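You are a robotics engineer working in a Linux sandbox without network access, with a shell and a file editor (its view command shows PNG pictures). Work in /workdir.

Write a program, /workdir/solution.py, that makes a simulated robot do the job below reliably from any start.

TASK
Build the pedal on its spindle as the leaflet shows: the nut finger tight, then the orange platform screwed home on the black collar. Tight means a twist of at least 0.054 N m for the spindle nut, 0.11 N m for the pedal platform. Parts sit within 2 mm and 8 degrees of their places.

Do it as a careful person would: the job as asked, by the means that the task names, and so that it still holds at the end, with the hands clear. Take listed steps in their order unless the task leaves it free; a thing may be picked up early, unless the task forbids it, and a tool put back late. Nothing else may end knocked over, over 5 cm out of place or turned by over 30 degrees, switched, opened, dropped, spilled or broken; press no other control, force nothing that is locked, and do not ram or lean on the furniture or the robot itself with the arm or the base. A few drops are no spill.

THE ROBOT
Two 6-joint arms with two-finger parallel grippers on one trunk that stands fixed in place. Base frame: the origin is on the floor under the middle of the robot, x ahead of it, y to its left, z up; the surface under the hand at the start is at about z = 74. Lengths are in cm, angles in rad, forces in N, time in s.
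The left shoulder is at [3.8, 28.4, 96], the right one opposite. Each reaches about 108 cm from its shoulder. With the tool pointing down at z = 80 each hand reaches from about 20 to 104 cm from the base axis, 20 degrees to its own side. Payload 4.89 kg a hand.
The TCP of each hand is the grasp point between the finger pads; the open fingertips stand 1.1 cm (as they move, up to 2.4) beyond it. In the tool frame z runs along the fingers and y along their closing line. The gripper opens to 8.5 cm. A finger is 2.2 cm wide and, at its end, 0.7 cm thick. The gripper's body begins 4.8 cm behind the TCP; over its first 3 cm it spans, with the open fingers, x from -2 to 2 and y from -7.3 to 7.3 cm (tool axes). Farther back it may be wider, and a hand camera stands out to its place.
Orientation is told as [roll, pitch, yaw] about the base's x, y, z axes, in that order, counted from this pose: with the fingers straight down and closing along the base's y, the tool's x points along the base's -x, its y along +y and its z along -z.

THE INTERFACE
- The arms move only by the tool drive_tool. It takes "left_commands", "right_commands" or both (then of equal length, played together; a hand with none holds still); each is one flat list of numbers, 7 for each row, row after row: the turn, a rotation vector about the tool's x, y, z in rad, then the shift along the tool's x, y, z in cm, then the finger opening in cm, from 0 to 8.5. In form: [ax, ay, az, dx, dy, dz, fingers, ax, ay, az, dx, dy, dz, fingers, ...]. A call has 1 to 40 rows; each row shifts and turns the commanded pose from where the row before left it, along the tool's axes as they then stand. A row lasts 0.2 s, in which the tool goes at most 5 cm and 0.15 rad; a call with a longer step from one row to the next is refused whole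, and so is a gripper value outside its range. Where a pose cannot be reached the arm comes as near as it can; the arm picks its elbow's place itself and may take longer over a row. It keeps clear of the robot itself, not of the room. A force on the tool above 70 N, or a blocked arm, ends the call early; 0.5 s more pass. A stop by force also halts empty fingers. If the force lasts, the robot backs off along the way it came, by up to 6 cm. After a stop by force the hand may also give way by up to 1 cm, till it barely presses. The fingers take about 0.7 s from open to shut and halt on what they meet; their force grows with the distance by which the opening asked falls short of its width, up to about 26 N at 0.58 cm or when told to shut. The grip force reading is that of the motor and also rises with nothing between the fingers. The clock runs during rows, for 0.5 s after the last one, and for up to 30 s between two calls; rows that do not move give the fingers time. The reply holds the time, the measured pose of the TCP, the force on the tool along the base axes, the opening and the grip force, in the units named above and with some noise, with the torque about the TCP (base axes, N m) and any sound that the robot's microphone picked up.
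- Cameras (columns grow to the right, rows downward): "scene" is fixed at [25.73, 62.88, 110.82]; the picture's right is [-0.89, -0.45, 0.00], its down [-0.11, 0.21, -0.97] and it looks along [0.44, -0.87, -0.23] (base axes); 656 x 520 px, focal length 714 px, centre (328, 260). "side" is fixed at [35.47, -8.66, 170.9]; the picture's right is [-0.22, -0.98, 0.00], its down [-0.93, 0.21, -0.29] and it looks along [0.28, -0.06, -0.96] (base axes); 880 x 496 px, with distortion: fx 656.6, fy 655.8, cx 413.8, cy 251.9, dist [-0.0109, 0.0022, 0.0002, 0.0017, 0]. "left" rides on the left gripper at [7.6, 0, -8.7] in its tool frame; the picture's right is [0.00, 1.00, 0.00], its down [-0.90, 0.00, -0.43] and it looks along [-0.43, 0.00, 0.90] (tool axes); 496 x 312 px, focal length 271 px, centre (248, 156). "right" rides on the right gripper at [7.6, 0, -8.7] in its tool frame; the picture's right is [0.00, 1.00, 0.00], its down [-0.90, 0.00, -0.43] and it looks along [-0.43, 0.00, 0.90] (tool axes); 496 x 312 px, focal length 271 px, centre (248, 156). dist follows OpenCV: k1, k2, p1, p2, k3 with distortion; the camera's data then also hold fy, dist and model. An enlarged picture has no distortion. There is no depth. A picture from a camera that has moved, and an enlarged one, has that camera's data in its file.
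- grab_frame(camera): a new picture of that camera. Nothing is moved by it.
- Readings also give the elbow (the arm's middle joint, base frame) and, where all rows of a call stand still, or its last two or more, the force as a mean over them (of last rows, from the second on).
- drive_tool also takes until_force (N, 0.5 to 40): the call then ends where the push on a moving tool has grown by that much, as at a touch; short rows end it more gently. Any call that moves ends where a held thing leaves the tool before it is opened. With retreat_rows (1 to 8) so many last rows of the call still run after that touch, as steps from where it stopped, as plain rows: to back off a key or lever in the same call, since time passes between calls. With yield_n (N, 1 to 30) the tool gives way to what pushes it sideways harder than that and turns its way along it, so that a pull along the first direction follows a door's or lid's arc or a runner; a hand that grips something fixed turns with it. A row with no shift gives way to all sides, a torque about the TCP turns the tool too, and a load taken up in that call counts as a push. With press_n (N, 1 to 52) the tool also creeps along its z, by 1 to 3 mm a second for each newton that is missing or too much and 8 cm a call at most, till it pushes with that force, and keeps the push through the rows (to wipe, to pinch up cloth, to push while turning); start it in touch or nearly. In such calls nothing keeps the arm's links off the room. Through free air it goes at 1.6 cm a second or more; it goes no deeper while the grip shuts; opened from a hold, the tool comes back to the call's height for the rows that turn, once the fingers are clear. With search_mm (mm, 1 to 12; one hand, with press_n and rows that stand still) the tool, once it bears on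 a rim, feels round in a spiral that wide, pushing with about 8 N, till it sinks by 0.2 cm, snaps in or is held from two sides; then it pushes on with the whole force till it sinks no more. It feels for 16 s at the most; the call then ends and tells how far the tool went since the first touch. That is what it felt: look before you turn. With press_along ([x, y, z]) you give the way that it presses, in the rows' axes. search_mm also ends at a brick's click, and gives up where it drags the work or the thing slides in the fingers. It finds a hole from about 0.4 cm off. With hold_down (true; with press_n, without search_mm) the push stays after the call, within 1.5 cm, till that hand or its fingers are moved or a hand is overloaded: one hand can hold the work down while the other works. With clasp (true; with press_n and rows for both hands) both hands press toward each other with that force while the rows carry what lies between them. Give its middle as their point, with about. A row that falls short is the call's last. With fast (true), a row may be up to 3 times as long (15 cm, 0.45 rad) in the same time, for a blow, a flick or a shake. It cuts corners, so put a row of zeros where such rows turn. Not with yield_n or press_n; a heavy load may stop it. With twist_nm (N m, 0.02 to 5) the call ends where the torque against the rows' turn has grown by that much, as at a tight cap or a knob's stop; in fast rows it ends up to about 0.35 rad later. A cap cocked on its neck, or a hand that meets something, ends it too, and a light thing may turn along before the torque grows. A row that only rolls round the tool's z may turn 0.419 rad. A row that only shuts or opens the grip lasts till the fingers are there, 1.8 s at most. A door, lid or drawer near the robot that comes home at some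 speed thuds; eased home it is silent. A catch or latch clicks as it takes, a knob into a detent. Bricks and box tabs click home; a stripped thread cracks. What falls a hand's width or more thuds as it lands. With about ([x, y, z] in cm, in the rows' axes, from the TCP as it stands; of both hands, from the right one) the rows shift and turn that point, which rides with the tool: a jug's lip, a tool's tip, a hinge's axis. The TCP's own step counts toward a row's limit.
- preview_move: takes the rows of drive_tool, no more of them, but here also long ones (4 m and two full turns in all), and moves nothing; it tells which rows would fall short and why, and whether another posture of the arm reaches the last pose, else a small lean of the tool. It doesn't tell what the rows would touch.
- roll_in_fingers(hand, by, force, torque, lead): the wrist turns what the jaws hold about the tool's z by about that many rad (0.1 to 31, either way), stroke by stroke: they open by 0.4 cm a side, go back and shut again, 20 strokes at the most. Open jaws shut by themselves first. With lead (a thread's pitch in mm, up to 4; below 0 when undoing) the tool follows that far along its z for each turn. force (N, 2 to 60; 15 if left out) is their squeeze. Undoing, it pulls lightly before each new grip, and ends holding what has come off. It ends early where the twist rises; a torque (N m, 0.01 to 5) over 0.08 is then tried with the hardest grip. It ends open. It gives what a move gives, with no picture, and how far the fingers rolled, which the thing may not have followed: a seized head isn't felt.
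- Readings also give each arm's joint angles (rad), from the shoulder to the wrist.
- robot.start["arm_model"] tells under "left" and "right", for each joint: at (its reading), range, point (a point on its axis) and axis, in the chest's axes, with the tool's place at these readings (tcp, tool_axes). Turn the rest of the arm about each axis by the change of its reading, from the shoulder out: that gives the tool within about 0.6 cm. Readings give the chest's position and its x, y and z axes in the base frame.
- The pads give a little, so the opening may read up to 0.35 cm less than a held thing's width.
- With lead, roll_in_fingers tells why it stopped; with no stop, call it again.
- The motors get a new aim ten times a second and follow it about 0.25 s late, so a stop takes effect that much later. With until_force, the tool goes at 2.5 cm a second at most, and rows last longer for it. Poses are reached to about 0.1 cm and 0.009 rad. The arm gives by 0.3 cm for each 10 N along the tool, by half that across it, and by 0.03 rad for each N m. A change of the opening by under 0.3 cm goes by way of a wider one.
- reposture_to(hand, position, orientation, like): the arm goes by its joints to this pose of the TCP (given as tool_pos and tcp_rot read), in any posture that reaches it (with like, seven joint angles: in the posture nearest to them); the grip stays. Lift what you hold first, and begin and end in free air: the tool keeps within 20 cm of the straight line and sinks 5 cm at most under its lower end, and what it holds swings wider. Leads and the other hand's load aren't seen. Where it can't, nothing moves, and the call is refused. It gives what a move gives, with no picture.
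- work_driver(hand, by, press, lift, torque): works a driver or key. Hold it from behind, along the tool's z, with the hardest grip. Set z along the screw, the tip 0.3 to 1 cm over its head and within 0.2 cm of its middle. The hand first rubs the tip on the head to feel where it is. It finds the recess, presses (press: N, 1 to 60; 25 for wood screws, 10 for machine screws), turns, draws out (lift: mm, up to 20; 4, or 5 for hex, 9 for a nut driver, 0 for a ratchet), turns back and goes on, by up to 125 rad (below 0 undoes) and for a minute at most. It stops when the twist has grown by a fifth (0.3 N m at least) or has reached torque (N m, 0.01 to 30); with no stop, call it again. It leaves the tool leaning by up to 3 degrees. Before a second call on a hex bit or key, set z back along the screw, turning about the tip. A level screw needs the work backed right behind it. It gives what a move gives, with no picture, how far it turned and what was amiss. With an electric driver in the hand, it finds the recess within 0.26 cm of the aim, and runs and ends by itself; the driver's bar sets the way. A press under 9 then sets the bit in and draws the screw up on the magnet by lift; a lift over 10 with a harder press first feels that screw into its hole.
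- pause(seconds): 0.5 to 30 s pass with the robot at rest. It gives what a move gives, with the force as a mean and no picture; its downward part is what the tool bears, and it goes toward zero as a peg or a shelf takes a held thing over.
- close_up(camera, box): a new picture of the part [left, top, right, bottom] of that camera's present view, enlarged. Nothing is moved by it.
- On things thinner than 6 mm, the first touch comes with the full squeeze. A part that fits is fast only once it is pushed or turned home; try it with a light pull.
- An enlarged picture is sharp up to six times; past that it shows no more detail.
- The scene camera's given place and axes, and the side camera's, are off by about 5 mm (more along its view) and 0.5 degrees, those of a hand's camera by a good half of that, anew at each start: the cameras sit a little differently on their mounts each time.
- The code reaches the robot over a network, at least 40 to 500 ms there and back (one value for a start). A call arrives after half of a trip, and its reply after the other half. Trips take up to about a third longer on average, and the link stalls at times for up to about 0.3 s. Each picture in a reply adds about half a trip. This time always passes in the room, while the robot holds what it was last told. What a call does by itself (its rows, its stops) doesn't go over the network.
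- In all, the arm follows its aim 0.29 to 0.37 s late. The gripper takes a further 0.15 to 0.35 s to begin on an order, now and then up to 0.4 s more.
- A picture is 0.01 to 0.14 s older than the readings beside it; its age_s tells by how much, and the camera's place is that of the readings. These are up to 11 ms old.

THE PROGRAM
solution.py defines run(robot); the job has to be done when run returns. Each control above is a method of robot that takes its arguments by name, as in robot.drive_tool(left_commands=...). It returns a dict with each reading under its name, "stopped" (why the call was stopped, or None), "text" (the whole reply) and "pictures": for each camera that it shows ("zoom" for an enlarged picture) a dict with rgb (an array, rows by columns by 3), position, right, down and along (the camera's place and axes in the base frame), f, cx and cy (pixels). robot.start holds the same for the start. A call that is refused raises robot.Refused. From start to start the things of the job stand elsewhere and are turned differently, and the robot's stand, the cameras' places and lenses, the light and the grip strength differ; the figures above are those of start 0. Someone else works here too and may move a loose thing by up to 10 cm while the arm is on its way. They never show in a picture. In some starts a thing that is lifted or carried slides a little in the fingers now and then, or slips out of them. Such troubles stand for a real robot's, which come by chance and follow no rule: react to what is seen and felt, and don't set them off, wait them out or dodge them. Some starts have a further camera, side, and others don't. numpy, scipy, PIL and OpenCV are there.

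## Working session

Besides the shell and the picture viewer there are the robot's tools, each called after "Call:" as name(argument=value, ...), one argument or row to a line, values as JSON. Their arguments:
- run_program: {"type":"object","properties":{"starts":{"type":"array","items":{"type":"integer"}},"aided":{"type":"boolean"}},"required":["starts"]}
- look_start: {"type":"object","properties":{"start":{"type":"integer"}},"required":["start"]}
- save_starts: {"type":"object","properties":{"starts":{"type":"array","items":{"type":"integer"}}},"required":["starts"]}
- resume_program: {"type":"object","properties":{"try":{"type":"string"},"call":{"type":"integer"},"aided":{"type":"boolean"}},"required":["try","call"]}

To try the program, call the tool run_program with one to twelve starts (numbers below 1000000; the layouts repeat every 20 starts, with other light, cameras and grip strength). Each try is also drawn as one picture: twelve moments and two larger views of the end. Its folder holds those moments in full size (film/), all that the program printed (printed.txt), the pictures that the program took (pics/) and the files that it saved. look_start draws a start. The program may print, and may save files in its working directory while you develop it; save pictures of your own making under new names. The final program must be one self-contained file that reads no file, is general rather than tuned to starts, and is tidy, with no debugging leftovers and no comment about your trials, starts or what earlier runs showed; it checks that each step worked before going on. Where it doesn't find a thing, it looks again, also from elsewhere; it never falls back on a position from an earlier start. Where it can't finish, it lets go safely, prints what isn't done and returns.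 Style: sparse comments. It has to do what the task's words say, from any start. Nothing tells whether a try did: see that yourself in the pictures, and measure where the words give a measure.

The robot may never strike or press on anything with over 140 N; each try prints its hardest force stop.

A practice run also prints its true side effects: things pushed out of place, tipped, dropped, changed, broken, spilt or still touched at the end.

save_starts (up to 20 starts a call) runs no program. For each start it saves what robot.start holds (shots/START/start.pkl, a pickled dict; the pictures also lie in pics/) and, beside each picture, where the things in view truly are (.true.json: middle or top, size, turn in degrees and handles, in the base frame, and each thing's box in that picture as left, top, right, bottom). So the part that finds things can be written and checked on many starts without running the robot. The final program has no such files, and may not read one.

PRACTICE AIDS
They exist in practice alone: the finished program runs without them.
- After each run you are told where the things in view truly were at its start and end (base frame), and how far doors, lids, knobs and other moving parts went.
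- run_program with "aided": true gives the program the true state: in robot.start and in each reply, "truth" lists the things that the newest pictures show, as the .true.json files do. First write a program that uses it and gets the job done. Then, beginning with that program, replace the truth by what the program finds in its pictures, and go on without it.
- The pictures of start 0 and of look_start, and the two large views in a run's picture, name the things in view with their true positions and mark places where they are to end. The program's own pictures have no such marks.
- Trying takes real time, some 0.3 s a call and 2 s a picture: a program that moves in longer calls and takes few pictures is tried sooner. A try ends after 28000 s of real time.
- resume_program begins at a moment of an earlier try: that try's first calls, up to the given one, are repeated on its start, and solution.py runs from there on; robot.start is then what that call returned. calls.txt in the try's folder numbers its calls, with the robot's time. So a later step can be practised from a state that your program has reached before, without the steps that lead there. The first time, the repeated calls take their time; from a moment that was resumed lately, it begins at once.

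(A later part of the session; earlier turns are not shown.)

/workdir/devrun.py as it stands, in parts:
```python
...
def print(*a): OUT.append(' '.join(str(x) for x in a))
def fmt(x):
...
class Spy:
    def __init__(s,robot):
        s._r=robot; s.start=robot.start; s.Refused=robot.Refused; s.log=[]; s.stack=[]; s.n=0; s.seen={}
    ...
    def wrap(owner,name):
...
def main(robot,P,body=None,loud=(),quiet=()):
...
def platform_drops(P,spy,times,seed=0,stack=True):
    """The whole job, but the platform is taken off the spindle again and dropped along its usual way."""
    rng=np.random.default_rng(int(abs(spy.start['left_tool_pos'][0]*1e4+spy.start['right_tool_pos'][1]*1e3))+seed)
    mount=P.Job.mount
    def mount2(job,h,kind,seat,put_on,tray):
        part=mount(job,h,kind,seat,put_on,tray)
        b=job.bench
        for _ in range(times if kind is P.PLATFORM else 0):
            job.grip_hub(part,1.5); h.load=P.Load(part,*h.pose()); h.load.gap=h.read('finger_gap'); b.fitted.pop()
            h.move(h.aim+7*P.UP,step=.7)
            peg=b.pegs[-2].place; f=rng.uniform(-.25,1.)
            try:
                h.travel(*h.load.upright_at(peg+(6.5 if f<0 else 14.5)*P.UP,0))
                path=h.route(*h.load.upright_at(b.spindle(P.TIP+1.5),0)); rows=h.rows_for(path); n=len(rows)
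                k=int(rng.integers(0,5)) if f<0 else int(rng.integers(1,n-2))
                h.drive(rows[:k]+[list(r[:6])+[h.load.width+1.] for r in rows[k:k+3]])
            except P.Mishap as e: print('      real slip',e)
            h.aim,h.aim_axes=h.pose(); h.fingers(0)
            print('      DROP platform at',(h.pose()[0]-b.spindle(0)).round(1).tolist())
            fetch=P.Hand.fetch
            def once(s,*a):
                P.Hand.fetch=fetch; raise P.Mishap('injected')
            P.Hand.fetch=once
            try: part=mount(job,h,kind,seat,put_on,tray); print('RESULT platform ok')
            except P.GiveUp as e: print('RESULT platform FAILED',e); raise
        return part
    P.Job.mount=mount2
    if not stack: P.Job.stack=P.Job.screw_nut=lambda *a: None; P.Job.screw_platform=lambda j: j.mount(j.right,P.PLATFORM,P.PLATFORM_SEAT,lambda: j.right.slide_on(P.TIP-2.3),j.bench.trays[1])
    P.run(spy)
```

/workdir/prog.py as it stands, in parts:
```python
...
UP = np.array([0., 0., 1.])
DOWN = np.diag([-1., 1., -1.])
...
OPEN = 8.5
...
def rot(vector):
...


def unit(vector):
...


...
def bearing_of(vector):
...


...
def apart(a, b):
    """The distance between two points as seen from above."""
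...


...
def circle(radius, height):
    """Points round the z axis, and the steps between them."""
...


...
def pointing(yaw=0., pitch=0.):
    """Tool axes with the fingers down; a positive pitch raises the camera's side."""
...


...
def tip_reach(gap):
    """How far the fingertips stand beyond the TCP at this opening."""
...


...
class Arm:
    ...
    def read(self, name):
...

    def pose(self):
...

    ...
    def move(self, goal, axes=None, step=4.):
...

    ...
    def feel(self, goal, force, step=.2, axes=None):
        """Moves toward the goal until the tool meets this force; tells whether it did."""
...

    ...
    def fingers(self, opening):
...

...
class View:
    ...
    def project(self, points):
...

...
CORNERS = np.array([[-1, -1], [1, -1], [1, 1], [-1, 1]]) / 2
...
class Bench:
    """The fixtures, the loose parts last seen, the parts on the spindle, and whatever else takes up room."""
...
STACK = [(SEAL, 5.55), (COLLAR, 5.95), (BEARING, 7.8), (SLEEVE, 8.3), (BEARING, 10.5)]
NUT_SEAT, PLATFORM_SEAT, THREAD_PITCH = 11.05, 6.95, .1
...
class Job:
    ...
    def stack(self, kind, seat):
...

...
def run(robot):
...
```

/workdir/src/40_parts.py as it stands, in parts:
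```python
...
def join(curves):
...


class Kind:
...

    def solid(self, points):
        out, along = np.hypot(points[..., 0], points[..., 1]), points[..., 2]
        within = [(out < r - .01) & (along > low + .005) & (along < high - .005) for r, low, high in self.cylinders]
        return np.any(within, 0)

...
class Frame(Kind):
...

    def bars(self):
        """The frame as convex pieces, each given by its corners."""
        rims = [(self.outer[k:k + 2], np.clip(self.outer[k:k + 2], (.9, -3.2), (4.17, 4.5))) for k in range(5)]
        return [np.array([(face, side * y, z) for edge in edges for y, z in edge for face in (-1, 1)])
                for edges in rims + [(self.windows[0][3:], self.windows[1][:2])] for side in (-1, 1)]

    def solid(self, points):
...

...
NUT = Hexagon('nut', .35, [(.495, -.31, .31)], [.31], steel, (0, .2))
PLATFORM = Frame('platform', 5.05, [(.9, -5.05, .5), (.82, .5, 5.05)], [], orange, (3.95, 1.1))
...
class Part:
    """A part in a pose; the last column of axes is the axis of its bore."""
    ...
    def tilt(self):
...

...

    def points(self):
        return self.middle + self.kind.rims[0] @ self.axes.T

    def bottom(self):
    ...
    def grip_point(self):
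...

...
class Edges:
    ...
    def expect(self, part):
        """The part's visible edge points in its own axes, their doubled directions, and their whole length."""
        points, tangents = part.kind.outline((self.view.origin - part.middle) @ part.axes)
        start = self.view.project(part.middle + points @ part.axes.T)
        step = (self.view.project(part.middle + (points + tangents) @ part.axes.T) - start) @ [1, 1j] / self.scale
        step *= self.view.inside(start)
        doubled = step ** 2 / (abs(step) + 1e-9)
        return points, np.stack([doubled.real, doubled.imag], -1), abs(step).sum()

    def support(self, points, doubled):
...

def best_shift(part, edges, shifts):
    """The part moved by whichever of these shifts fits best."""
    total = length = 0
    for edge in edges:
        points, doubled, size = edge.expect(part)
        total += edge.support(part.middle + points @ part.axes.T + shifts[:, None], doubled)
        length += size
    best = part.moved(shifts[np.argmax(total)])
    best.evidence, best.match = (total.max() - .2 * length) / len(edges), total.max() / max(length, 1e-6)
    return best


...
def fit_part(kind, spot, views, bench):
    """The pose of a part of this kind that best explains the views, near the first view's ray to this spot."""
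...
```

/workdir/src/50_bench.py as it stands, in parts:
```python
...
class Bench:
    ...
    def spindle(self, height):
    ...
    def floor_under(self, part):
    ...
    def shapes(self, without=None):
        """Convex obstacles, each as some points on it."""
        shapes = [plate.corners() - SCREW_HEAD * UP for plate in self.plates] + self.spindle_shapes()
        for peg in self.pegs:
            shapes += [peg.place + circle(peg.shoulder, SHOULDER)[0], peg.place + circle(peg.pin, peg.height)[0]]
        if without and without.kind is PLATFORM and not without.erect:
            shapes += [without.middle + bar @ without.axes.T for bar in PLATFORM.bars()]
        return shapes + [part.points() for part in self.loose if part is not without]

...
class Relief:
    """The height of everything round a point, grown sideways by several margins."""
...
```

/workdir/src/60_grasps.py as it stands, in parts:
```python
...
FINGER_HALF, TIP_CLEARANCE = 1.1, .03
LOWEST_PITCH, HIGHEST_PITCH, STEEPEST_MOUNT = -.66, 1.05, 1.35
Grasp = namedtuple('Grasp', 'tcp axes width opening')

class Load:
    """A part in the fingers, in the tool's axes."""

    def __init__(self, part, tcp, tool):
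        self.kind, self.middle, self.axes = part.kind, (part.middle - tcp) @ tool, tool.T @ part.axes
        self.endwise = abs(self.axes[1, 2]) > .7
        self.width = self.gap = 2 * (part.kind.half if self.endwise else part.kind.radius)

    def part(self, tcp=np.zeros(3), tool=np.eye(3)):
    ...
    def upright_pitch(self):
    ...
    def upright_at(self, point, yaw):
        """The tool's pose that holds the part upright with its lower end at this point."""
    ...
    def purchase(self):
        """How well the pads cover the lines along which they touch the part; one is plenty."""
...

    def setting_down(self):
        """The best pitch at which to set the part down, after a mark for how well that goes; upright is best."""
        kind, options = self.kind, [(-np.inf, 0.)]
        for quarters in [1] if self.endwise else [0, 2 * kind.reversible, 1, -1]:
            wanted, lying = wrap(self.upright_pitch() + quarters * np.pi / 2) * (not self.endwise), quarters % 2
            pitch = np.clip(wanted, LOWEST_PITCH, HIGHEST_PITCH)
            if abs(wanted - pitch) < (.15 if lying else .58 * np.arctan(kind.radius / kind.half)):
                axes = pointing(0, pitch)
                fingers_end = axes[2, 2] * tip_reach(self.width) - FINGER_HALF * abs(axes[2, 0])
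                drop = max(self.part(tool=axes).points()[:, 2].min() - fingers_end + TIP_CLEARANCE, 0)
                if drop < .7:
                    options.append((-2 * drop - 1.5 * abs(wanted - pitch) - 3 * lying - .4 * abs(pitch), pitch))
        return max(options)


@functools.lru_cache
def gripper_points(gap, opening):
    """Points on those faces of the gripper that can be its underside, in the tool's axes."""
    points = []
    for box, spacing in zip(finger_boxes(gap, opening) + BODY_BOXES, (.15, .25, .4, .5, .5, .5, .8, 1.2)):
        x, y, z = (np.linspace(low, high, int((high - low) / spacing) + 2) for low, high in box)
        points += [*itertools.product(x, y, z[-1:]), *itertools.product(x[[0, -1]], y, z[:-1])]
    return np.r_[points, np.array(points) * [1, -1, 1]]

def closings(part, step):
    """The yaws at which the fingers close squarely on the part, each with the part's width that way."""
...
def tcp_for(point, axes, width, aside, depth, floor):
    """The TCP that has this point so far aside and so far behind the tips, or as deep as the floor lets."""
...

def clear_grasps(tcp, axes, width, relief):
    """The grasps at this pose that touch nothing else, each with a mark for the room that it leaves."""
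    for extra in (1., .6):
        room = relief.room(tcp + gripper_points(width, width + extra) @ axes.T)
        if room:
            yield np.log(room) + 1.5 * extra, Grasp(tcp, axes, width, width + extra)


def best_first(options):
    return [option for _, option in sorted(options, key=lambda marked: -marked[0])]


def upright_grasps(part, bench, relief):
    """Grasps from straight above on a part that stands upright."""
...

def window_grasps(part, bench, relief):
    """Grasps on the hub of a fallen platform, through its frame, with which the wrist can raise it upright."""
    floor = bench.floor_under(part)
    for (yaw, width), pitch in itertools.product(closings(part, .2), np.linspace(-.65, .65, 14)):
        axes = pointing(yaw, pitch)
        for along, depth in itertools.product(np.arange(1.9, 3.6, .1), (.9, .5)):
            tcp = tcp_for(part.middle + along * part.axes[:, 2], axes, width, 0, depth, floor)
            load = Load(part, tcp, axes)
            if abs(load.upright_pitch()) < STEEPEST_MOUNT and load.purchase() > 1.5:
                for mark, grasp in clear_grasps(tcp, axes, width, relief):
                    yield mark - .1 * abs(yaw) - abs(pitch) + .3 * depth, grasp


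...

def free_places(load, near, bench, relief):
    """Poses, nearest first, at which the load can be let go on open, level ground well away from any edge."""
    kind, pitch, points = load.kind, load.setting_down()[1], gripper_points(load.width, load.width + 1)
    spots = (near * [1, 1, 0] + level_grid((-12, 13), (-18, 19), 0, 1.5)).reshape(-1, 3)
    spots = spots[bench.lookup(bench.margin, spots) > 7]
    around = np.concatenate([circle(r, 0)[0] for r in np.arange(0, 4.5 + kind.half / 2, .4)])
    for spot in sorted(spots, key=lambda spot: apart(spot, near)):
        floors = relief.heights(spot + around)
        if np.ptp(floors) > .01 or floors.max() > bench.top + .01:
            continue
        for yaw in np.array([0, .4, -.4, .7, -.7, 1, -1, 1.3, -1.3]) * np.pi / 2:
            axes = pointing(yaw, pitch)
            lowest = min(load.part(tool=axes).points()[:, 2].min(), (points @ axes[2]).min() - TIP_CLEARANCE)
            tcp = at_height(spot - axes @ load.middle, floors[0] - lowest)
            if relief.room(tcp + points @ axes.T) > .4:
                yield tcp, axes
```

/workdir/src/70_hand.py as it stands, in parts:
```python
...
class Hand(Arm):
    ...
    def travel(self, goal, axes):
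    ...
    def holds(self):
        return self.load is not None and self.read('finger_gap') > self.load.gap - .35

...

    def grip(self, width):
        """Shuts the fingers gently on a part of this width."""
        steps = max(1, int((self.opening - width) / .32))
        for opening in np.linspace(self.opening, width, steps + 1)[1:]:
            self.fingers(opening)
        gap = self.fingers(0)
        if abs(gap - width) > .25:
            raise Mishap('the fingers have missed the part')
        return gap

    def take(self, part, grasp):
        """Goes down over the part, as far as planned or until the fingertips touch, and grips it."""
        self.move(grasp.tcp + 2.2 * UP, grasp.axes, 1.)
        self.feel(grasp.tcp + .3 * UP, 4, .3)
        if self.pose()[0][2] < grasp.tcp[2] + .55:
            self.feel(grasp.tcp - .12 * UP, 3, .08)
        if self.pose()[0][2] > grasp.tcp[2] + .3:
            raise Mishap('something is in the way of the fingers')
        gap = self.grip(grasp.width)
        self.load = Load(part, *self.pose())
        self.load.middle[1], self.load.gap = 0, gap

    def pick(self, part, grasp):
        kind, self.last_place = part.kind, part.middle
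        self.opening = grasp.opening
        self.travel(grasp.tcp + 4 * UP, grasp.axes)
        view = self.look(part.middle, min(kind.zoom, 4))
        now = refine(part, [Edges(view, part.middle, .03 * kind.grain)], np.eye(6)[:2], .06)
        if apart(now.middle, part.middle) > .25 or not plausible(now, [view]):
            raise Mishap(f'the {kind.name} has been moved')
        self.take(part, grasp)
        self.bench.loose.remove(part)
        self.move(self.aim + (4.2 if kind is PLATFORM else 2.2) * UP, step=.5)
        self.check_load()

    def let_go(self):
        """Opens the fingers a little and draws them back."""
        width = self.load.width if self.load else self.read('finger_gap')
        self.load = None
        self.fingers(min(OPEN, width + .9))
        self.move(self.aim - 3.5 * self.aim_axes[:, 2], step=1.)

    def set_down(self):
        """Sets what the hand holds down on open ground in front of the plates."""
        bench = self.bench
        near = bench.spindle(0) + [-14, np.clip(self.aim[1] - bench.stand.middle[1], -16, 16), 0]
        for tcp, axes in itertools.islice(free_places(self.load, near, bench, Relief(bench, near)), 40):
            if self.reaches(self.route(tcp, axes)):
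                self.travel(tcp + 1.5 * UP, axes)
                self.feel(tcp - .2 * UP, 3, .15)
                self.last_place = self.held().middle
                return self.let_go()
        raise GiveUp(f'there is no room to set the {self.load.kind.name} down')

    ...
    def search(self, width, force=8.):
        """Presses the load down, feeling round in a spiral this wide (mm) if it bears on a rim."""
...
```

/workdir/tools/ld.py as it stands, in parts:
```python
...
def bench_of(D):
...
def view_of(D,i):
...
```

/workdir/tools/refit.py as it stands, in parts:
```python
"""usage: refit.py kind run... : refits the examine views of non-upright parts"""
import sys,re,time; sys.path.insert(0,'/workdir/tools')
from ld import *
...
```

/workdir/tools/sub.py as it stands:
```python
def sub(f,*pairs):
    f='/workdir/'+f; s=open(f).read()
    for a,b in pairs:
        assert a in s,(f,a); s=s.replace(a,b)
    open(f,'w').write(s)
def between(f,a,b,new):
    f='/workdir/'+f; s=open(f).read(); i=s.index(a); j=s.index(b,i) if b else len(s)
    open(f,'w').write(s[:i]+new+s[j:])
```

View /workdir/view/a.png

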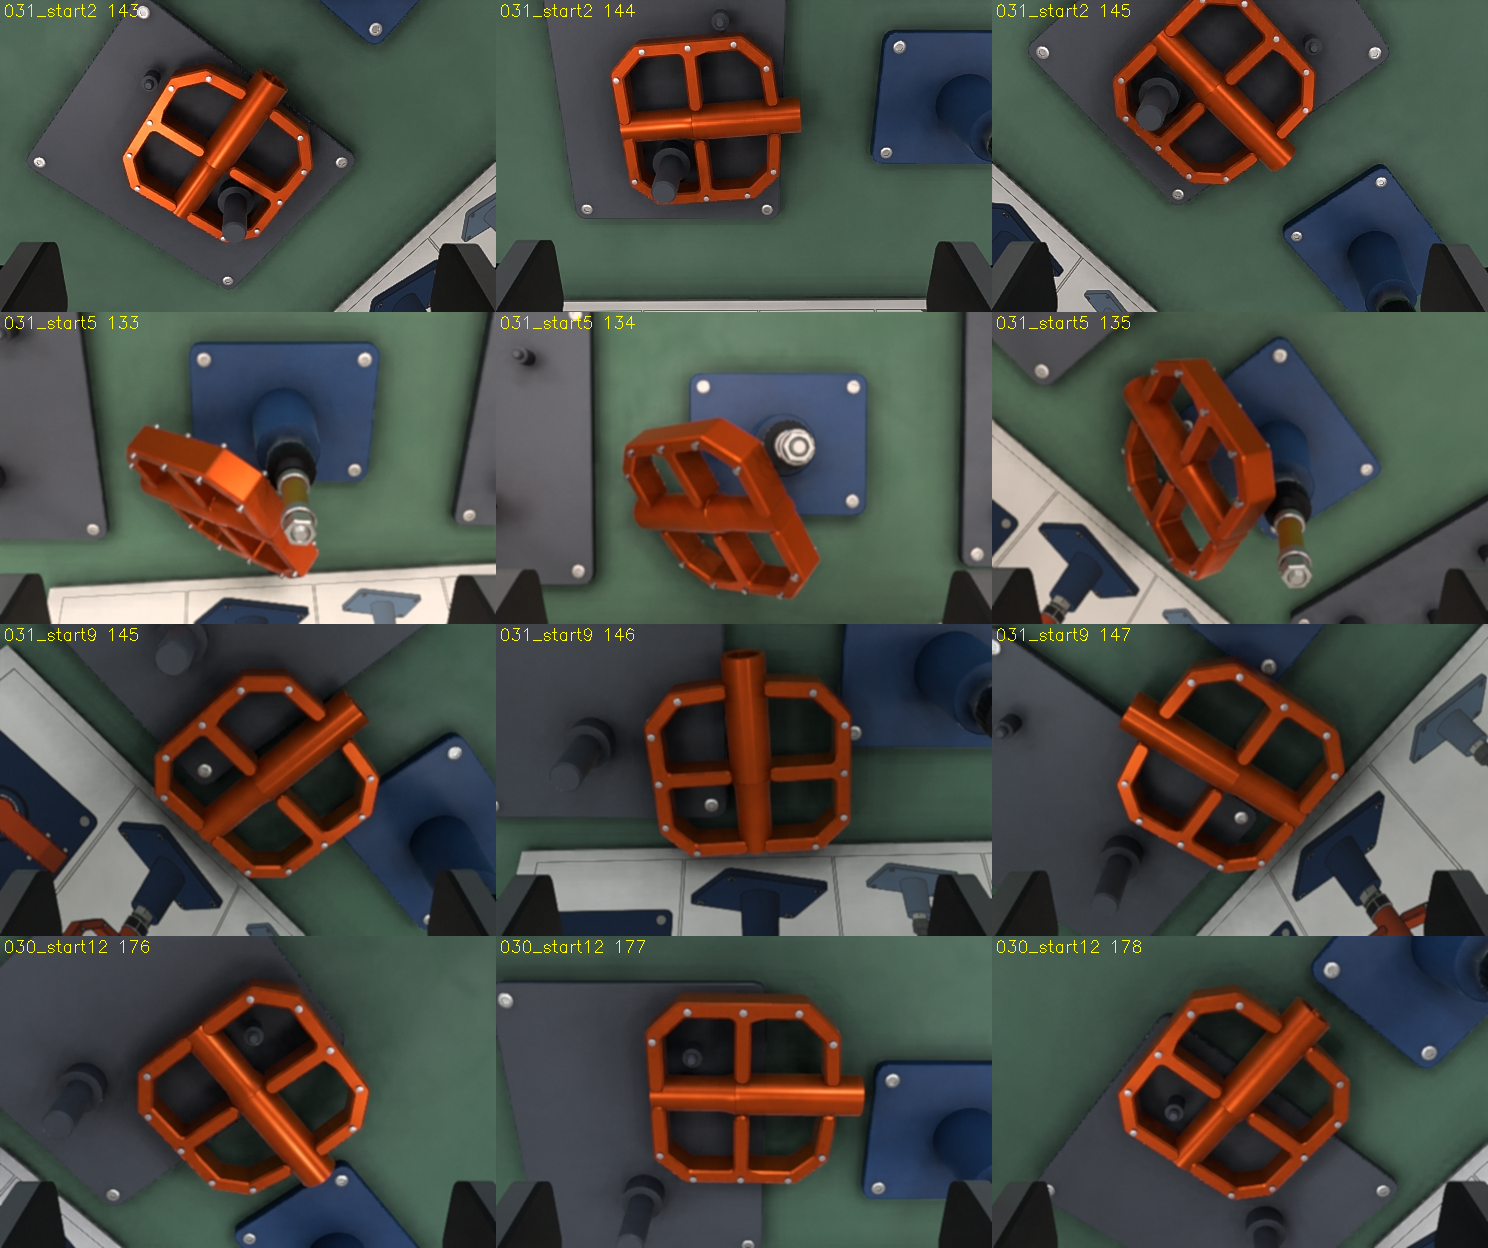

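```bash
cd /workdir && cat > /tmp/e4.py <<'EOF'
import sys; sys.path.insert(0,'/workdir/tools')
from sub import sub, between
between('src/40_parts.py','    def bars(self):','    def solid(self, points):\n        y, z','''    def pieces(self):
        """Short stretches of the hub and of the frame's bars, each as the outlines of its two ends."""
        def cut(start, end, section, spacing):
            ends = np.linspace(start, end, int(np.linalg.norm(end - start) / spacing) + 2)[:, None] + section
            return list(np.stack([ends[:-1], ends[1:]], 1))
        hub, bars = cut(-self.half * UP, self.half * UP, circle(self.radius, 0)[0][::3], .2), []
        rim = (np.array(self.outer) + np.clip(self.outer, (.9, -3.2), (4.17, 4.5))) / 2
        for ends, side in itertools.product([*zip(rim, rim[1:]), [(.9, .65), (4.17, .65)]], (-1, 1)):
            start, end = np.insert(ends, 0, 0, axis=1) * [1, side, 1]
            across = np.cross(unit(end - start), [1, 0, 0])
            bars += cut(start, end, CORNERS @ [[2, 0, 0], .55 * across], .6)
        return hub, bars

''')
sub('src/50_bench.py',("""        if without and without.kind is PLATFORM and not without.erect:
            shapes += [without.middle + bar @ without.axes.T for bar in PLATFORM.bars()]
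""","""        if without and without.kind is PLATFORM and without.tilt > .01:
            shapes += [without.placed(piece).reshape(-1, 3) for piece in itertools.chain(*PLATFORM.pieces())]
"""))
sub('src/40_parts.py',("""    def points(self):
        return self.middle + self.kind.rims[0] @ self.axes.T
""","""    def placed(self, points):
        return self.middle + points @ self.axes.T

    def points(self):
        return self.placed(self.kind.rims[0])
"""),
("start = self.view.project(part.middle + points @ part.axes.T)","start = self.view.project(part.placed(points))"),
("self.view.project(part.middle + (points + tangents) @ part.axes.T)","self.view.project(part.placed(points + tangents))"),
("edge.support(part.middle + points @ part.axes.T + shifts[:, None], doubled)","edge.support(part.placed(points) + shifts[:, None], doubled)"))
sub('src/60_grasps.py',
("Grasp = namedtuple('Grasp', 'tcp axes width opening')","Grasp = namedtuple('Grasp', 'tcp axes width opening slack', defaults=[.25])"),
("""    def __init__(self, part, tcp, tool):
        self.kind, self.middle, self.axes = part.kind, (part.middle - tcp) @ tool, tool.T @ part.axes
        self.endwise = abs(self.axes[1, 2]) > .7
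        self.width = self.gap = 2 * (part.kind.half if self.endwise else part.kind.radius)
""","""    def __init__(self, part, tcp, tool, width):
        self.kind, self.middle, self.axes = part.kind, (part.middle - tcp) @ tool, tool.T @ part.axes
        self.width, self.endwise = width, abs(self.axes[1, 2]) > .7
"""))
between('src/60_grasps.py','    def setting_down(self):','@functools.lru_cache','''    def setting_down(self):
        """The tool's best axes for setting the part down, after a mark for how well that goes; upright is best."""
        kind, options = self.kind, [(-np.inf, DOWN)]
        for quarters in [1] if self.endwise else [0, 2 * kind.reversible, 1, -1]:
            wanted, lying = wrap(self.upright_pitch() + quarters * np.pi / 2) * (not self.endwise), quarters % 2
            pitch = np.clip(wanted, LOWEST_PITCH, HIGHEST_PITCH)
            if abs(wanted - pitch) < (.15 if lying else .58 * np.arctan(kind.radius / kind.half)):
                axes = pointing(0, pitch)
                fingers_end = axes[2, 2] * tip_reach(self.width) - FINGER_HALF * abs(axes[2, 0])
                drop = max(self.part(tool=axes).points()[:, 2].min() - fingers_end + TIP_CLEARANCE, 0)
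                if drop < .7:
                    options.append((-2 * drop - 1.5 * abs(wanted - pitch) - 3 * lying - .4 * abs(pitch), axes))
        return max(options, key=lambda option: option[0])

    def resting_axes(self):
        """The tool's axes for setting the part down; a platform that is not held upright is laid flat."""
        if self.kind is not PLATFORM or self.axes[2, 2] < -.999:
            return self.setting_down()[1]
        leans = [pointing(0, pitch) @ rot([roll, 0, 0]) for pitch in np.linspace(-.6, .6, 13) for roll in (0, -.4, .4)]
        return max(leans, key=lambda axes: abs(axes[2] @ self.axes[:, 0]) - .1 * abs(axes[2, 1]))


''')
between('src/60_grasps.py','def clear_grasps(','def best_first(','''def clear_grasps(tcp, axes, width, relief, swept=True):
    """The grasps at this pose that touch nothing else, each with a mark for the room that it leaves."""
    for extra in (1., .6):
        room = relief.room(tcp + gripper_points(width if swept else width + extra, width + extra) @ axes.T)
        if room:
            yield np.log(room) + 1.5 * extra, Grasp(tcp, axes, width, width + extra)


''')
between('src/60_grasps.py','def window_grasps(','def free_places(','''def piece_grasps(part, pieces, bench, relief):
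    """Grasps across any of these stretches of a fallen platform."""
    floor = bench.floor_under(part)
    for piece in map(part.placed, pieces):
        middle, along = piece.mean((0, 1)), unit(piece[1, 0] - piece[0, 0])
        for yaw, pitch, depth in itertools.product(wrap(bearing_of(along) + np.array([0, np.pi])),
                                                   np.linspace(-.65, .65, 14), (1.1, .6)):
            axes = pointing(yaw, pitch)
            if abs(yaw) < 3.05 and abs(along[2]) < .9:
                width = round(np.ptp(piece @ axes[:, 1]), 1)
                tcp = tcp_for(middle, axes, width, 0, depth, floor)
                for mark, grasp in clear_grasps(tcp, axes, width, relief, swept=False):
                    yield mark - .1 * abs(yaw) - abs(pitch) + .3 * depth, grasp


def mounting_grasps(part, bench, relief):
    """Grasps with which the part can go straight onto the spindle; a fallen platform is taken through its frame."""
    if part.tilt < .01:
        yield from upright_grasps(part, bench, relief)
    elif part.kind is PLATFORM:
        for mark, grasp in piece_grasps(part, PLATFORM.pieces()[0][10:-4], bench, relief):
            if abs(Load(part, *grasp[:3]).upright_pitch()) < STEEPEST_MOUNT:
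                yield mark + .1 * (grasp.tcp - part.middle) @ part.axes[:, 2], grasp


def shifting_grasps(part, bench, relief):
    """Grasps with which the part can be moved into the open."""
    kind, floor = part.kind, bench.floor_under(part)
    if kind is PLATFORM and part.tilt > .01:
        for mark, grasp in piece_grasps(part, itertools.chain(*PLATFORM.pieces()), bench, relief):
            yield mark - .3 * apart(grasp.tcp, part.middle), grasp._replace(slack=max(.25, grasp.width - .4))
        return
    for (yaw, width), pitch in itertools.product(closings(part, .2), np.linspace(LOWEST_PITCH, HIGHEST_PITCH, 14)):
        axes, point = pointing(yaw, pitch), part.grip_point() if width == kind.width else part.middle
        for aside in np.arange(-1.4, 1.41, .07):
            tcp = tcp_for(point, axes, width, aside, .5 * kind.grain, floor)
            load = Load(part, tcp, axes, width)
            hold = min(load.purchase(), 1)
            merit = 2 * hold + load.setting_down()[0] if hold > .45 else -np.inf
            for mark, grasp in clear_grasps(tcp, axes, width, relief) if merit > -np.inf else []:
                yield merit + .6 * mark - .8 * abs(aside) - .4 * abs(pitch) - .1 * abs(yaw), grasp


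''')
sub('src/60_grasps.py',
("    kind, pitch, points = load.kind, load.setting_down()[1], gripper_points(load.width, load.width + 1)","    kind, lean, points = load.kind, load.resting_axes(), gripper_points(load.width, load.width + 1)"),
("            axes = pointing(yaw, pitch)\n            lowest","            axes = rot(UP * yaw) @ lean\n            lowest"))
sub('src/70_hand.py',
("> self.load.gap - .35","> self.load.width - .35"),
("    def grip(self, width):","    def grip(self, width, slack=.25):"),
("abs(gap - width) > .25:","abs(gap - width) > slack:"),
("""        gap = self.grip(grasp.width)
        self.load = Load(part, *self.pose())
        self.load.middle[1], self.load.gap = 0, gap
""","""        gap = self.grip(grasp.width, grasp.slack)
        self.load = Load(part, *self.pose(), gap)
        if abs(self.load.middle[1]) < .5:
            self.load.middle[1] = 0
"""),
("""        width = self.load.width if self.load else self.read('finger_gap')
        self.load = None
        self.fingers(min(OPEN, width + .9))
""","""        self.load = None
        self.fingers(min(OPEN, self.read('finger_gap') + .9))
"""),
("""                self.travel(tcp + 1.5 * UP, axes)
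                self.feel(tcp - .2 * UP, 3, .15)
""","""                self.travel(tcp + (4 if self.load.kind is PLATFORM else 1.5) * UP, axes)
                self.feel(tcp - (2 if self.load.kind is PLATFORM else .2) * UP, 3, .15)
"""),
("self.move(self.aim + (4.2 if kind is PLATFORM else 2.2) * UP, step=.5)","self.move(self.aim + (5. if kind is PLATFORM else 2.2) * UP, step=.5)"))
sub('devrun.py',("h.load=P.Load(part,*h.pose()); h.load.gap=h.read('finger_gap'); b.fitted.pop()\n            h.move(h.aim+7*P.UP,step=.7)\n","h.load=P.Load(part,*h.pose(),h.read('finger_gap')); b.fitted.pop()\n"),
("            try:\n                h.travel(*h.load.upright_at(peg","            try:\n                h.move(h.aim+7*P.UP,step=.7)\n                h.travel(*h.load.upright_at(peg"))
EOF
python3 /tmp/e4.py && sh tools/build.sh && cat > tools/regrasp.py <<'EOF'
"""usage: regrasp.py run... : grasps for the examined fallen platforms"""
import sys,re,time; sys.path.insert(0,'/workdir/tools')
from ld import *
from devrun import fmt,short
from multiprocessing import Pool
def one(run):
    D=load(run); b=bench_of(D); out=[]; seen=[]
    b.fitted=[Part(k,b.spindle(s+k.half),np.eye(3)) for k,s in STACK+[(NUT,NUT_SEAT)]]
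    for l in open(f'/workdir/runs/{run}/trace.txt'):
        m=re.search(r'examine\(<platform .*-> <platform (\[.*?\]) tilt(\d+).*pic(\d+)',l)
        if not m or m.group(2)=='0': continue
        c=np.array(eval(m.group(1)))
        if any(apart(c,s)<1 for s in seen): continue
        seen.append(c)
        i=int(m.group(3)); vs=[view_of(D,j) for j in range(i-2,i+1) if 'examine' in D['log'][j]['tag']]
        p=fit_part(PLATFORM,c,vs,b); t=time.process_time(); R=Relief(b,p.middle,p)
        s=f"{run} {i} {(p.middle-b.spindle(0)).round(1)} t{np.degrees(p.tilt):.0f}"
        for f in mounting_grasps,shifting_grasps:
            G=sorted(f(p,b,R),key=lambda o:-o[0]); s+=f' | {len(G)}'
            if G:
                g=G[0][1]; L=Load(p,*g[:3]); tip=(g.tcp+g.axes[:,2]*1.8-p.middle)@p.axes
                s+=f' m{G[0][0]:.1f} {fmt(g.axes)} w{g.width} op{g.opening:.1f} at{tip.round(1)} up{L.upright_pitch():.2f}'
                if f is shifting_grasps: s+=f' flat{(L.resting_axes()@L.axes)[2,0]:.2f}'
            s+=f' {time.process_time()-t:.0f}s'
        out.append(s)
    return out
if __name__=='__main__':
    for o in Pool(2).map(one,sys.argv[1:]): print('\n'.join(o))
EOF
python3 tools/regrasp.py 031_start2 031_start5 031_start9 030_start12 030_start3
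```

```text
031_start2 106 [  9.  -23.3   0.7] t100 | 0 1s | 187 m-0.2 yp(-0.31,0.05) w1.8 op2.8 at[-0.  -0.  -1.4] up-1.70 flat-1.00 3s
031_start2 113 [-15.6 -16.2   0.1] t91 | 92 m0.5 yp(0.01,0.25) w1.8 op2.8 at[-0.   0.   2.8] up-1.34 0s | 532 m0.5 yp(0.01,0.05) w1.8 op2.8 at[ 0.3 -0.  -1.4] up-1.54 flat-1.00 2s
031_start2 124 [  0.9 -14.6   0.9] t91 | 56 m-0.1 yp(-1.48,0.25) w1.8 op2.8 at[ 0.  -0.  -1.4] up-1.34 1s | 372 m0.4 yp(-1.48,0.05) w1.8 op2.8 at[ 0.2 -0.  -1.4] up-1.54 flat-1.00 3s
031_start5 99 [-8.3 -5.9  0.3] t88 | 104 m0.4 yp(0.72,-0.25) w1.8 op2.8 at[ 0.3 -0.   2.5] up1.29 1s | 468 m0.4 yp(0.72,-0.05) w1.8 op2.8 at[ 0.4 -0.  -1.4] up1.49 flat-1.00 3s
031_start5 117 [ 3.5 -3.7  3.2] t45 | 0 1s | 55 m-1.0 yp(0.50,-0.05) w1.9 op2.9 at[ 0.3 -2.3  4.4] up-0.40 flat-0.89 3s
031_start9 115 [ 0.7 -9.1  0.9] t90 | 82 m0.2 yp(1.51,-0.25) w1.8 op2.8 at[-0.  -0.   2.8] up1.32 1s | 243 m0.4 yp(1.51,-0.05) w1.8 op2.8 at[ 0.5  0.  -1.4] up1.52 flat-1.00 3s
031_start9 126 [ 4.3 -9.3  0.8] t91 | 0 0s | 147 m0.4 yp(0.07,0.05) w1.8 op2.8 at[-0.   0.  -1.4] up-1.54 flat-1.00 2s
030_start12 178 [ -2.8 -11.    0.9] t90 | 84 m-0.1 yp(1.56,-0.25) w1.8 op2.8 at[ 0.1  0.  -1.4] up1.32 1s | 272 m0.4 yp(1.56,-0.05) w1.8 op2.8 at[ 0.3  0.  -1.4] up1.52 flat-1.00 2s
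030_start3 199 [-2.1  9.4  0.8] t92 | 2 m-1.7 yp(-0.74,0.35) w1.8 op2.8 at[-0.  -0.  -1.8] up-1.26 1s | 295 m0.3 yp(-0.74,0.05) w1.8 op2.8 at[-0.  -0.  -1.4] up-1.56 flat-1.00 3s
030_start3 213 [-15.6   7.6   0.2] t91 | 85 m0.5 yp(0.02,0.25) w1.8 op2.8 at[0.  0.  2.8] up-1.34 0s | 507 m0.5 yp(0.02,0.05) w1.8 op2.8 at[ 0.3  0.  -1.4] up-1.54 flat-1.00 2s
030_start3 220 [-12.6   7.    0.3] t89 | 108 m0.4 yp(0.33,0.25) w1.8 op2.8 at[ 0.3 -0.   2.5] up-1.30 1s | 648 m0.5 yp(0.33,0.05) w1.8 op2.8 at[ 0.4 -0.  -1.4] up-1.50 flat-1.00 3s
```

```bash
cd /workdir && sed -i 's/    if not stack: P.Job.stack=/    if not stack: P.PLATFORM_SEAT=5.55; P.Job.stack=/' devrun.py && cat > solution.py <<'EOF'
import sys; sys.path.insert(0,'/workdir')
import prog, devrun
lo=prog.Bench.lookouts
prog.Bench.lookouts=lambda s,near: lo(s,near)[:4]
def run(robot): devrun.main(robot, prog, lambda spy: devrun.platform_drops(prog,spy,6,stack=False))
EOF
```

```text
(no output)
```

Call:
run_program(
  starts=[2,5,9,14,16,17],
  aided=true,
)

```text
start 2: the program ran to its end; ended at 1019 s after 482 calls; force stops 0; side effects: pd body was dropped, not set down; picture: runs/032_start2/film.png
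truly, at the start (base frame, cm): spindle seal middle [58.2, 6.5, 76.2], turned -90.0 degrees; lock collar middle [68.0, 1.5, 76.9], turned -90.0 degrees; pedal bearing middle [59.4, 2.3, 75.0], turned -90.0 degrees; pedal bearing middle [68.0, 6.5, 76.2], turned -87.0 degrees; bearing sleeve middle [63.2, 4.0, 77.1], turned -90.0 degrees; spindle nut middle [60.6, -25.6, 75.1], turned -66.0 degrees; pedal platform middle [67.7, -29.0, 81.0], turned -90.0 degrees; leaflet middle [88.5, -19.6, 87.3], turned -90.0 degrees; red plug middle [59.1, -48.6, 74.6], turned 0.0 degrees; yellow plug middle [52.7, -48.6, 74.6], turned 0.0 degrees; blue plug middle [62.3, -55.0, 74.6], turned 0.0 degrees; white plug middle [55.9, -55.0, 74.6], turned 0.0 degrees
truly, at the end (base frame, cm): spindle seal middle [58.2, 6.5, 76.2], turned -90.0 degrees; lock collar middle [68.0, 1.5, 76.9], turned -90.0 degrees; pedal bearing middle [59.4, 2.3, 75.0], turned -90.0 degrees; pedal bearing middle [68.0, 6.5, 76.2], turned -87.0 degrees; bearing sleeve middle [63.2, 4.0, 77.1], turned -90.0 degrees; spindle nut middle [59.1, -41.6, 74.3], turned 4.0 degrees; pedal platform middle [64.2, -12.2, 85.7], turned -1.0 degrees; yellow plug middle [52.7, -48.6, 74.6], turned 0.0 degrees; red plug middle [59.1, -48.6, 74.6], turned 0.0 degrees; white plug middle [55.9, -55.0, 74.6], turned 0.0 degrees; blue plug middle [62.3, -55.0, 74.6], turned 0.0 degrees
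END clock 1018.6 calls 482 pics 99

start 5: the program ran to its end; ended at 346 s after 149 calls; force stops 0; side effects: none; picture: runs/032_start5/film.png
truly, at the start (base frame, cm): spindle seal middle [58.2, 21.5, 76.2], turned -90.0 degrees; lock collar middle [68.0, 16.5, 76.9], turned -90.0 degrees; pedal bearing middle [58.8, 17.9, 75.0], turned -94.0 degrees; pedal bearing middle [68.0, 21.5, 76.2], turned -90.0 degrees; bearing sleeve middle [63.2, 19.0, 77.1], turned -90.0 degrees; spindle nut middle [58.7, -11.9, 75.1], turned -102.0 degrees; pedal platform middle [67.7, -14.0, 81.0], turned -90.0 degrees; yellow plug middle [52.7, -33.6, 74.6], turned 0.0 degrees; red plug middle [59.1, -33.6, 74.6], turned 0.0 degrees; leaflet middle [84.3, 9.8, 87.3], turned -86.0 degrees
truly, at the end (base frame, cm): spindle seal middle [58.2, 21.5, 76.2], turned -90.0 degrees; lock collar middle [68.0, 16.5, 76.9], turned -90.0 degrees; pedal bearing middle [58.8, 17.9, 75.0], turned -94.0 degrees; pedal bearing middle [68.0, 21.5, 76.2], turned -90.0 degrees; bearing sleeve middle [63.2, 19.0, 77.1], turned -90.0 degrees; spindle nut middle [58.7, -11.9, 75.1], turned -102.0 degrees; pedal platform middle [64.2, 3.4, 85.7], turned -1.0 degrees; yellow plug middle [52.7, -33.6, 74.6], turned 0.0 degrees; red plug middle [59.1, -33.6, 74.6], turned 0.0 degrees; white plug middle [55.9, -40.0, 74.6], turned 0.0 degrees; blue plug middle [62.3, -40.0, 74.6], turned 0.0 degrees
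Not done: platform (no platform is to be found where the fingers can take it).
END clock 346.0 calls 149 pics 43

start 9: the program ran to its end; ended at 1159 s after 504 calls; force stops 0; side effects: pd body was dropped, not set down; picture: runs/032_start9/film.png
truly, at the start (base frame, cm): spindle seal middle [58.2, 6.5, 76.2], turned -90.0 degrees; lock collar middle [68.0, 1.5, 76.9], turned -90.0 degrees; pedal bearing middle [59.3, 2.5, 75.0], turned -96.0 degrees; pedal bearing middle [67.3, 5.6, 75.0], turned -89.0 degrees; bearing sleeve middle [63.2, 4.0, 77.1], turned -90.0 degrees; spindle nut middle [59.3, -27.4, 75.1], turned -69.0 degrees; pedal platform middle [67.7, -29.0, 81.0], turned -90.0 degrees; yellow plug middle [52.7, -48.6, 74.6], turned 0.0 degrees; leaflet middle [83.5, -12.6, 87.3], turned -89.0 degrees; red plug middle [59.1, -48.6, 74.6], turned 0.0 degrees
truly, at the end (base frame, cm): spindle seal middle [58.2, 6.5, 76.2], turned -90.0 degrees; lock collar middle [68.0, 1.5, 76.9], turned -90.0 degrees; pedal bearing middle [59.3, 2.5, 75.0], turned -96.0 degrees; pedal bearing middle [67.3, 5.6, 75.0], turned -89.0 degrees; bearing sleeve middle [63.2, 4.0, 77.1], turned -90.0 degrees; spindle nut middle [59.3, -27.4, 75.1], turned -69.0 degrees; pedal platform middle [64.2, -12.2, 85.7], turned 134.0 degrees; yellow plug middle [52.7, -48.6, 74.6], turned 0.0 degrees; red plug middle [59.1, -48.6, 74.6], turned 0.0 degrees; white plug middle [55.9, -55.0, 74.6], turned 0.0 degrees; blue plug middle [62.3, -55.0, 74.6], turned 0.0 degrees
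END clock 1158.9 calls 504 pics 107

start 14: the program ran to its end; ended at 822 s after 390 calls; force stops 0; side effects: pd body was dropped, not set down; picture: runs/032_start14/film.png
truly, at the start (base frame, cm): spindle seal middle [58.2, 16.5, 76.2], turned -90.0 degrees; lock collar middle [68.0, 11.5, 76.9], turned -90.0 degrees; pedal bearing middle [58.2, 11.5, 76.2], turned -90.0 degrees; pedal bearing middle [68.2, 15.2, 75.4], turned -166.0 degrees; bearing sleeve middle [63.2, 14.0, 77.1], turned -90.0 degrees; spindle nut middle [62.4, -20.6, 75.1], turned -108.0 degrees; pedal platform middle [67.7, -19.0, 81.0], turned -90.0 degrees; yellow plug middle [52.7, -38.6, 74.6], turned 0.0 degrees; red plug middle [59.1, -38.6, 74.6], turned 0.0 degrees; white plug middle [55.9, -45.0, 74.6], turned 0.0 degrees; blue plug middle [62.3, -45.0, 74.6], turned 0.0 degrees; leaflet middle [84.2, -8.3, 87.3], turned -86.0 degrees
truly, at the end (base frame, cm): spindle seal middle [58.2, 16.5, 76.2], turned -90.0 degrees; lock collar middle [68.0, 11.5, 76.9], turned -90.0 degrees; pedal bearing middle [58.2, 11.5, 76.2], turned -90.0 degrees; pedal bearing middle [68.2, 15.2, 75.4], turned -166.0 degrees; bearing sleeve middle [63.2, 14.0, 77.1], turned -90.0 degrees; spindle nut middle [62.4, -20.6, 75.1], turned -108.0 degrees; pedal platform middle [64.4, -1.9, 85.7], turned 180.0 degrees; yellow plug middle [52.7, -38.6, 74.6], turned 0.0 degrees; red plug middle [59.1, -38.6, 74.6], turned 0.0 degrees; white plug middle [55.9, -45.0, 74.6], turned 0.0 degrees; blue plug middle [62.3, -45.0, 74.6], turned 0.0 degrees
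END clock 821.9 calls 390 pics 79

start 16: the program ran to its end; ended at 908 s after 436 calls; force stops 0; side effects: pd body was dropped, not set down; picture: runs/032_start16/film.png
truly, at the start (base frame, cm): spindle seal middle [58.2, 16.5, 76.2], turned -90.0 degrees; lock collar middle [68.0, 11.5, 76.9], turned -90.0 degrees; pedal bearing middle [58.2, 11.5, 76.2], turned -90.0 degrees; pedal bearing middle [67.2, 15.7, 75.0], turned -85.0 degrees; bearing sleeve middle [63.2, 14.0, 77.1], turned -90.0 degrees; spindle nut middle [63.6, -19.5, 75.1], turned -90.0 degrees; pedal platform middle [67.7, -19.0, 81.0], turned -90.0 degrees; yellow plug middle [52.7, -38.6, 74.6], turned 0.0 degrees; red plug middle [59.1, -38.6, 74.6], turned 0.0 degrees
truly, at the end (base frame, cm): spindle seal middle [58.2, 16.5, 76.2], turned -90.0 degrees; lock collar middle [68.0, 11.5, 76.9], turned -90.0 degrees; pedal bearing middle [58.2, 11.5, 76.2], turned -90.0 degrees; pedal bearing middle [67.2, 15.7, 75.0], turned -85.0 degrees; bearing sleeve middle [63.2, 14.0, 77.1], turned -90.0 degrees; spindle nut middle [63.6, -19.5, 75.1], turned -90.0 degrees; pedal platform middle [65.0, -7.7, 77.6], turned -171.0 degrees; yellow plug middle [52.7, -38.6, 74.6], turned 0.0 degrees; red plug middle [59.1, -38.6, 74.6], turned 0.0 degrees; white plug middle [55.9, -45.0, 74.6], turned 0.0 degrees; blue plug middle [62.3, -45.0, 74.6], turned 0.0 degrees
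Not done: platform (no platform is to be found where the fingers can take it).
END clock 908.0 calls 436 pics 96

start 17: the program ran to its end; ended at 648 s after 246 calls; force stops 0; side effects: none; picture: runs/032_start17/film.png
truly, at the start (base frame, cm): spindle seal middle [63.2, 26.5, 76.2], turned -90.0 degrees; lock collar middle [73.0, 21.5, 76.9], turned -90.0 degrees; pedal bearing middle [63.2, 23.0, 75.0], turned -104.0 degrees; pedal bearing middle [71.5, 25.3, 75.0], turned -94.0 degrees; bearing sleeve middle [68.2, 24.0, 77.1], turned -90.0 degrees; spindle nut middle [66.3, -6.6, 75.1], turned -68.0 degrees; pedal platform middle [72.7, -9.0, 81.0], turned -90.0 degrees; yellow plug middle [57.7, -28.6, 74.6], turned 0.0 degrees; red plug middle [64.1, -28.6, 74.6], turned 0.0 degrees; white plug middle [60.9, -35.0, 74.6], turned 0.0 degrees; blue plug middle [67.3, -35.0, 74.6], turned 0.0 degrees; leaflet middle [88.2, 3.0, 87.3], turned -88.0 degrees
truly, at the end (base frame, cm): spindle seal middle [63.2, 26.5, 76.2], turned -90.0 degrees; lock collar middle [73.0, 21.5, 76.9], turned -90.0 degrees; pedal bearing middle [63.2, 23.0, 75.0], turned -104.0 degrees; pedal bearing middle [71.5, 25.3, 75.0], turned -94.0 degrees; bearing sleeve middle [68.2, 24.0, 77.1], turned -90.0 degrees; spindle nut middle [66.3, -6.6, 75.1], turned -68.0 degrees; pedal platform middle [69.1, 8.3, 85.7], turned -6.0 degrees; yellow plug middle [57.7, -28.6, 74.6], turned 0.0 degrees; red plug middle [64.1, -28.6, 74.6], turned 0.0 degrees; white plug middle [60.9, -35.0, 74.6], turned 0.0 degrees; blue plug middle [67.3, -35.0, 74.6], turned 0.0 degrees
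Not done: platform (no platform is to be found where the fingers can take it).
END clock 648.3 calls 246 pics 62
```

```bash
cd /workdir && python3 tools/drops.py 032 500
```

```text
== 032_start2
  platformat[0.9,-6.4,24.5]: p[2.0,-9.2,4.3]t0 => ok
  platformat[2.8,-17.1,24.0]: p[3.5,-17.0,6.3]t0 => ok
  platformat[-0.5,-1.6,24.5]: p[1.6,-12.7,2.7]t56 SD p[-15.8,-15.4,0.1]t91 !the platform has been moved! p[-18.6,-5.9,0.1]t90 => ok
  platformat[0.4,-5.1,24.3]: p[1.8,-8.8,4.3]t0 => ok
  platformat[2.8,-15.1,24.1]: p[6.4,-14.8,0.9]t90 => ok
  platformat[1.8,-8.9,24.2]: p[2.2,-10.9,5.1]t0 => ok
== 032_start5
  platformat[-0.5,0.2,23.6]: => FAILED
== 032_start9
  platformat[-0.4,0.0,24.3]: p[-0.2,-9.3,0.9]t91 => ok
  platformat[-0.1,-1.5,24.0]: p[1.0,-10.2,1.0]t91 => ok
  platformat[-0.0,-3.7,24.1]: p[1.3,-7.0,4.3]t0 => ok
  platformat[1.3,-8.5,24.6]: p[-14.3,-12.3,3.8]t91 !the platform does not go onto the spindl! SD p[-16.0,-8.0,0.1]t90 => ok
  platformat[-0.2,-2.2,24.0]: p[-0.5,-16.1,2.1]t100 => ok
  platformat[0.1,-0.4,23.6]: p[-6.4,-5.3,0.6]t87 => ok
== 032_start14
  platformat[-0.1,-0.0,21.1]: => ok
  platformat[2.0,-10.0,24.5]: p[2.5,-12.3,5.0]t0 => ok
  platformat[-0.3,-0.1,24.0]: p[0.4,-9.6,0.9]t91 !stopped in row 9 (right hand): the held ! p[-8.3,5.0,0.4]t88 => ok
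  platformat[0.6,-3.8,24.5]: p[0.6,-10.5,0.9]t91 => ok
  platformat[-0.1,0.2,22.8]: => ok
  platformat[1.1,-10.3,24.4]: p[2.7,-13.2,5.0]t0 => ok
== 032_start16
  platformat[1.2,-7.0,24.3]: p[4.4,-6.6,0.9]t90 SD p[-15.4,-7.7,0.1]t91 !the platform has been moved! p[-14.3,-2.0,0.1]t92 => ok
  platformat[0.4,-3.4,24.1]: p[1.5,-6.2,4.3]t0 => ok
  platformat[1.7,-10.4,24.5]: p[2.6,-12.5,5.1]t0 => ok
  platformat[-0.3,-0.4,24.1]: p[0.6,-10.4,0.9]t91 => ok
  platformat[0.8,-7.0,24.3]: p[0.9,-5.7,2.7]t70 => FAILED
== 032_start17
  platformat[-0.0,-3.5,24.0]: p[1.4,-6.9,4.2]t0 => ok
  platformat[3.2,-17.4,24.0]: p[3.8,-23.0,1.0]t103 => FAILED
```

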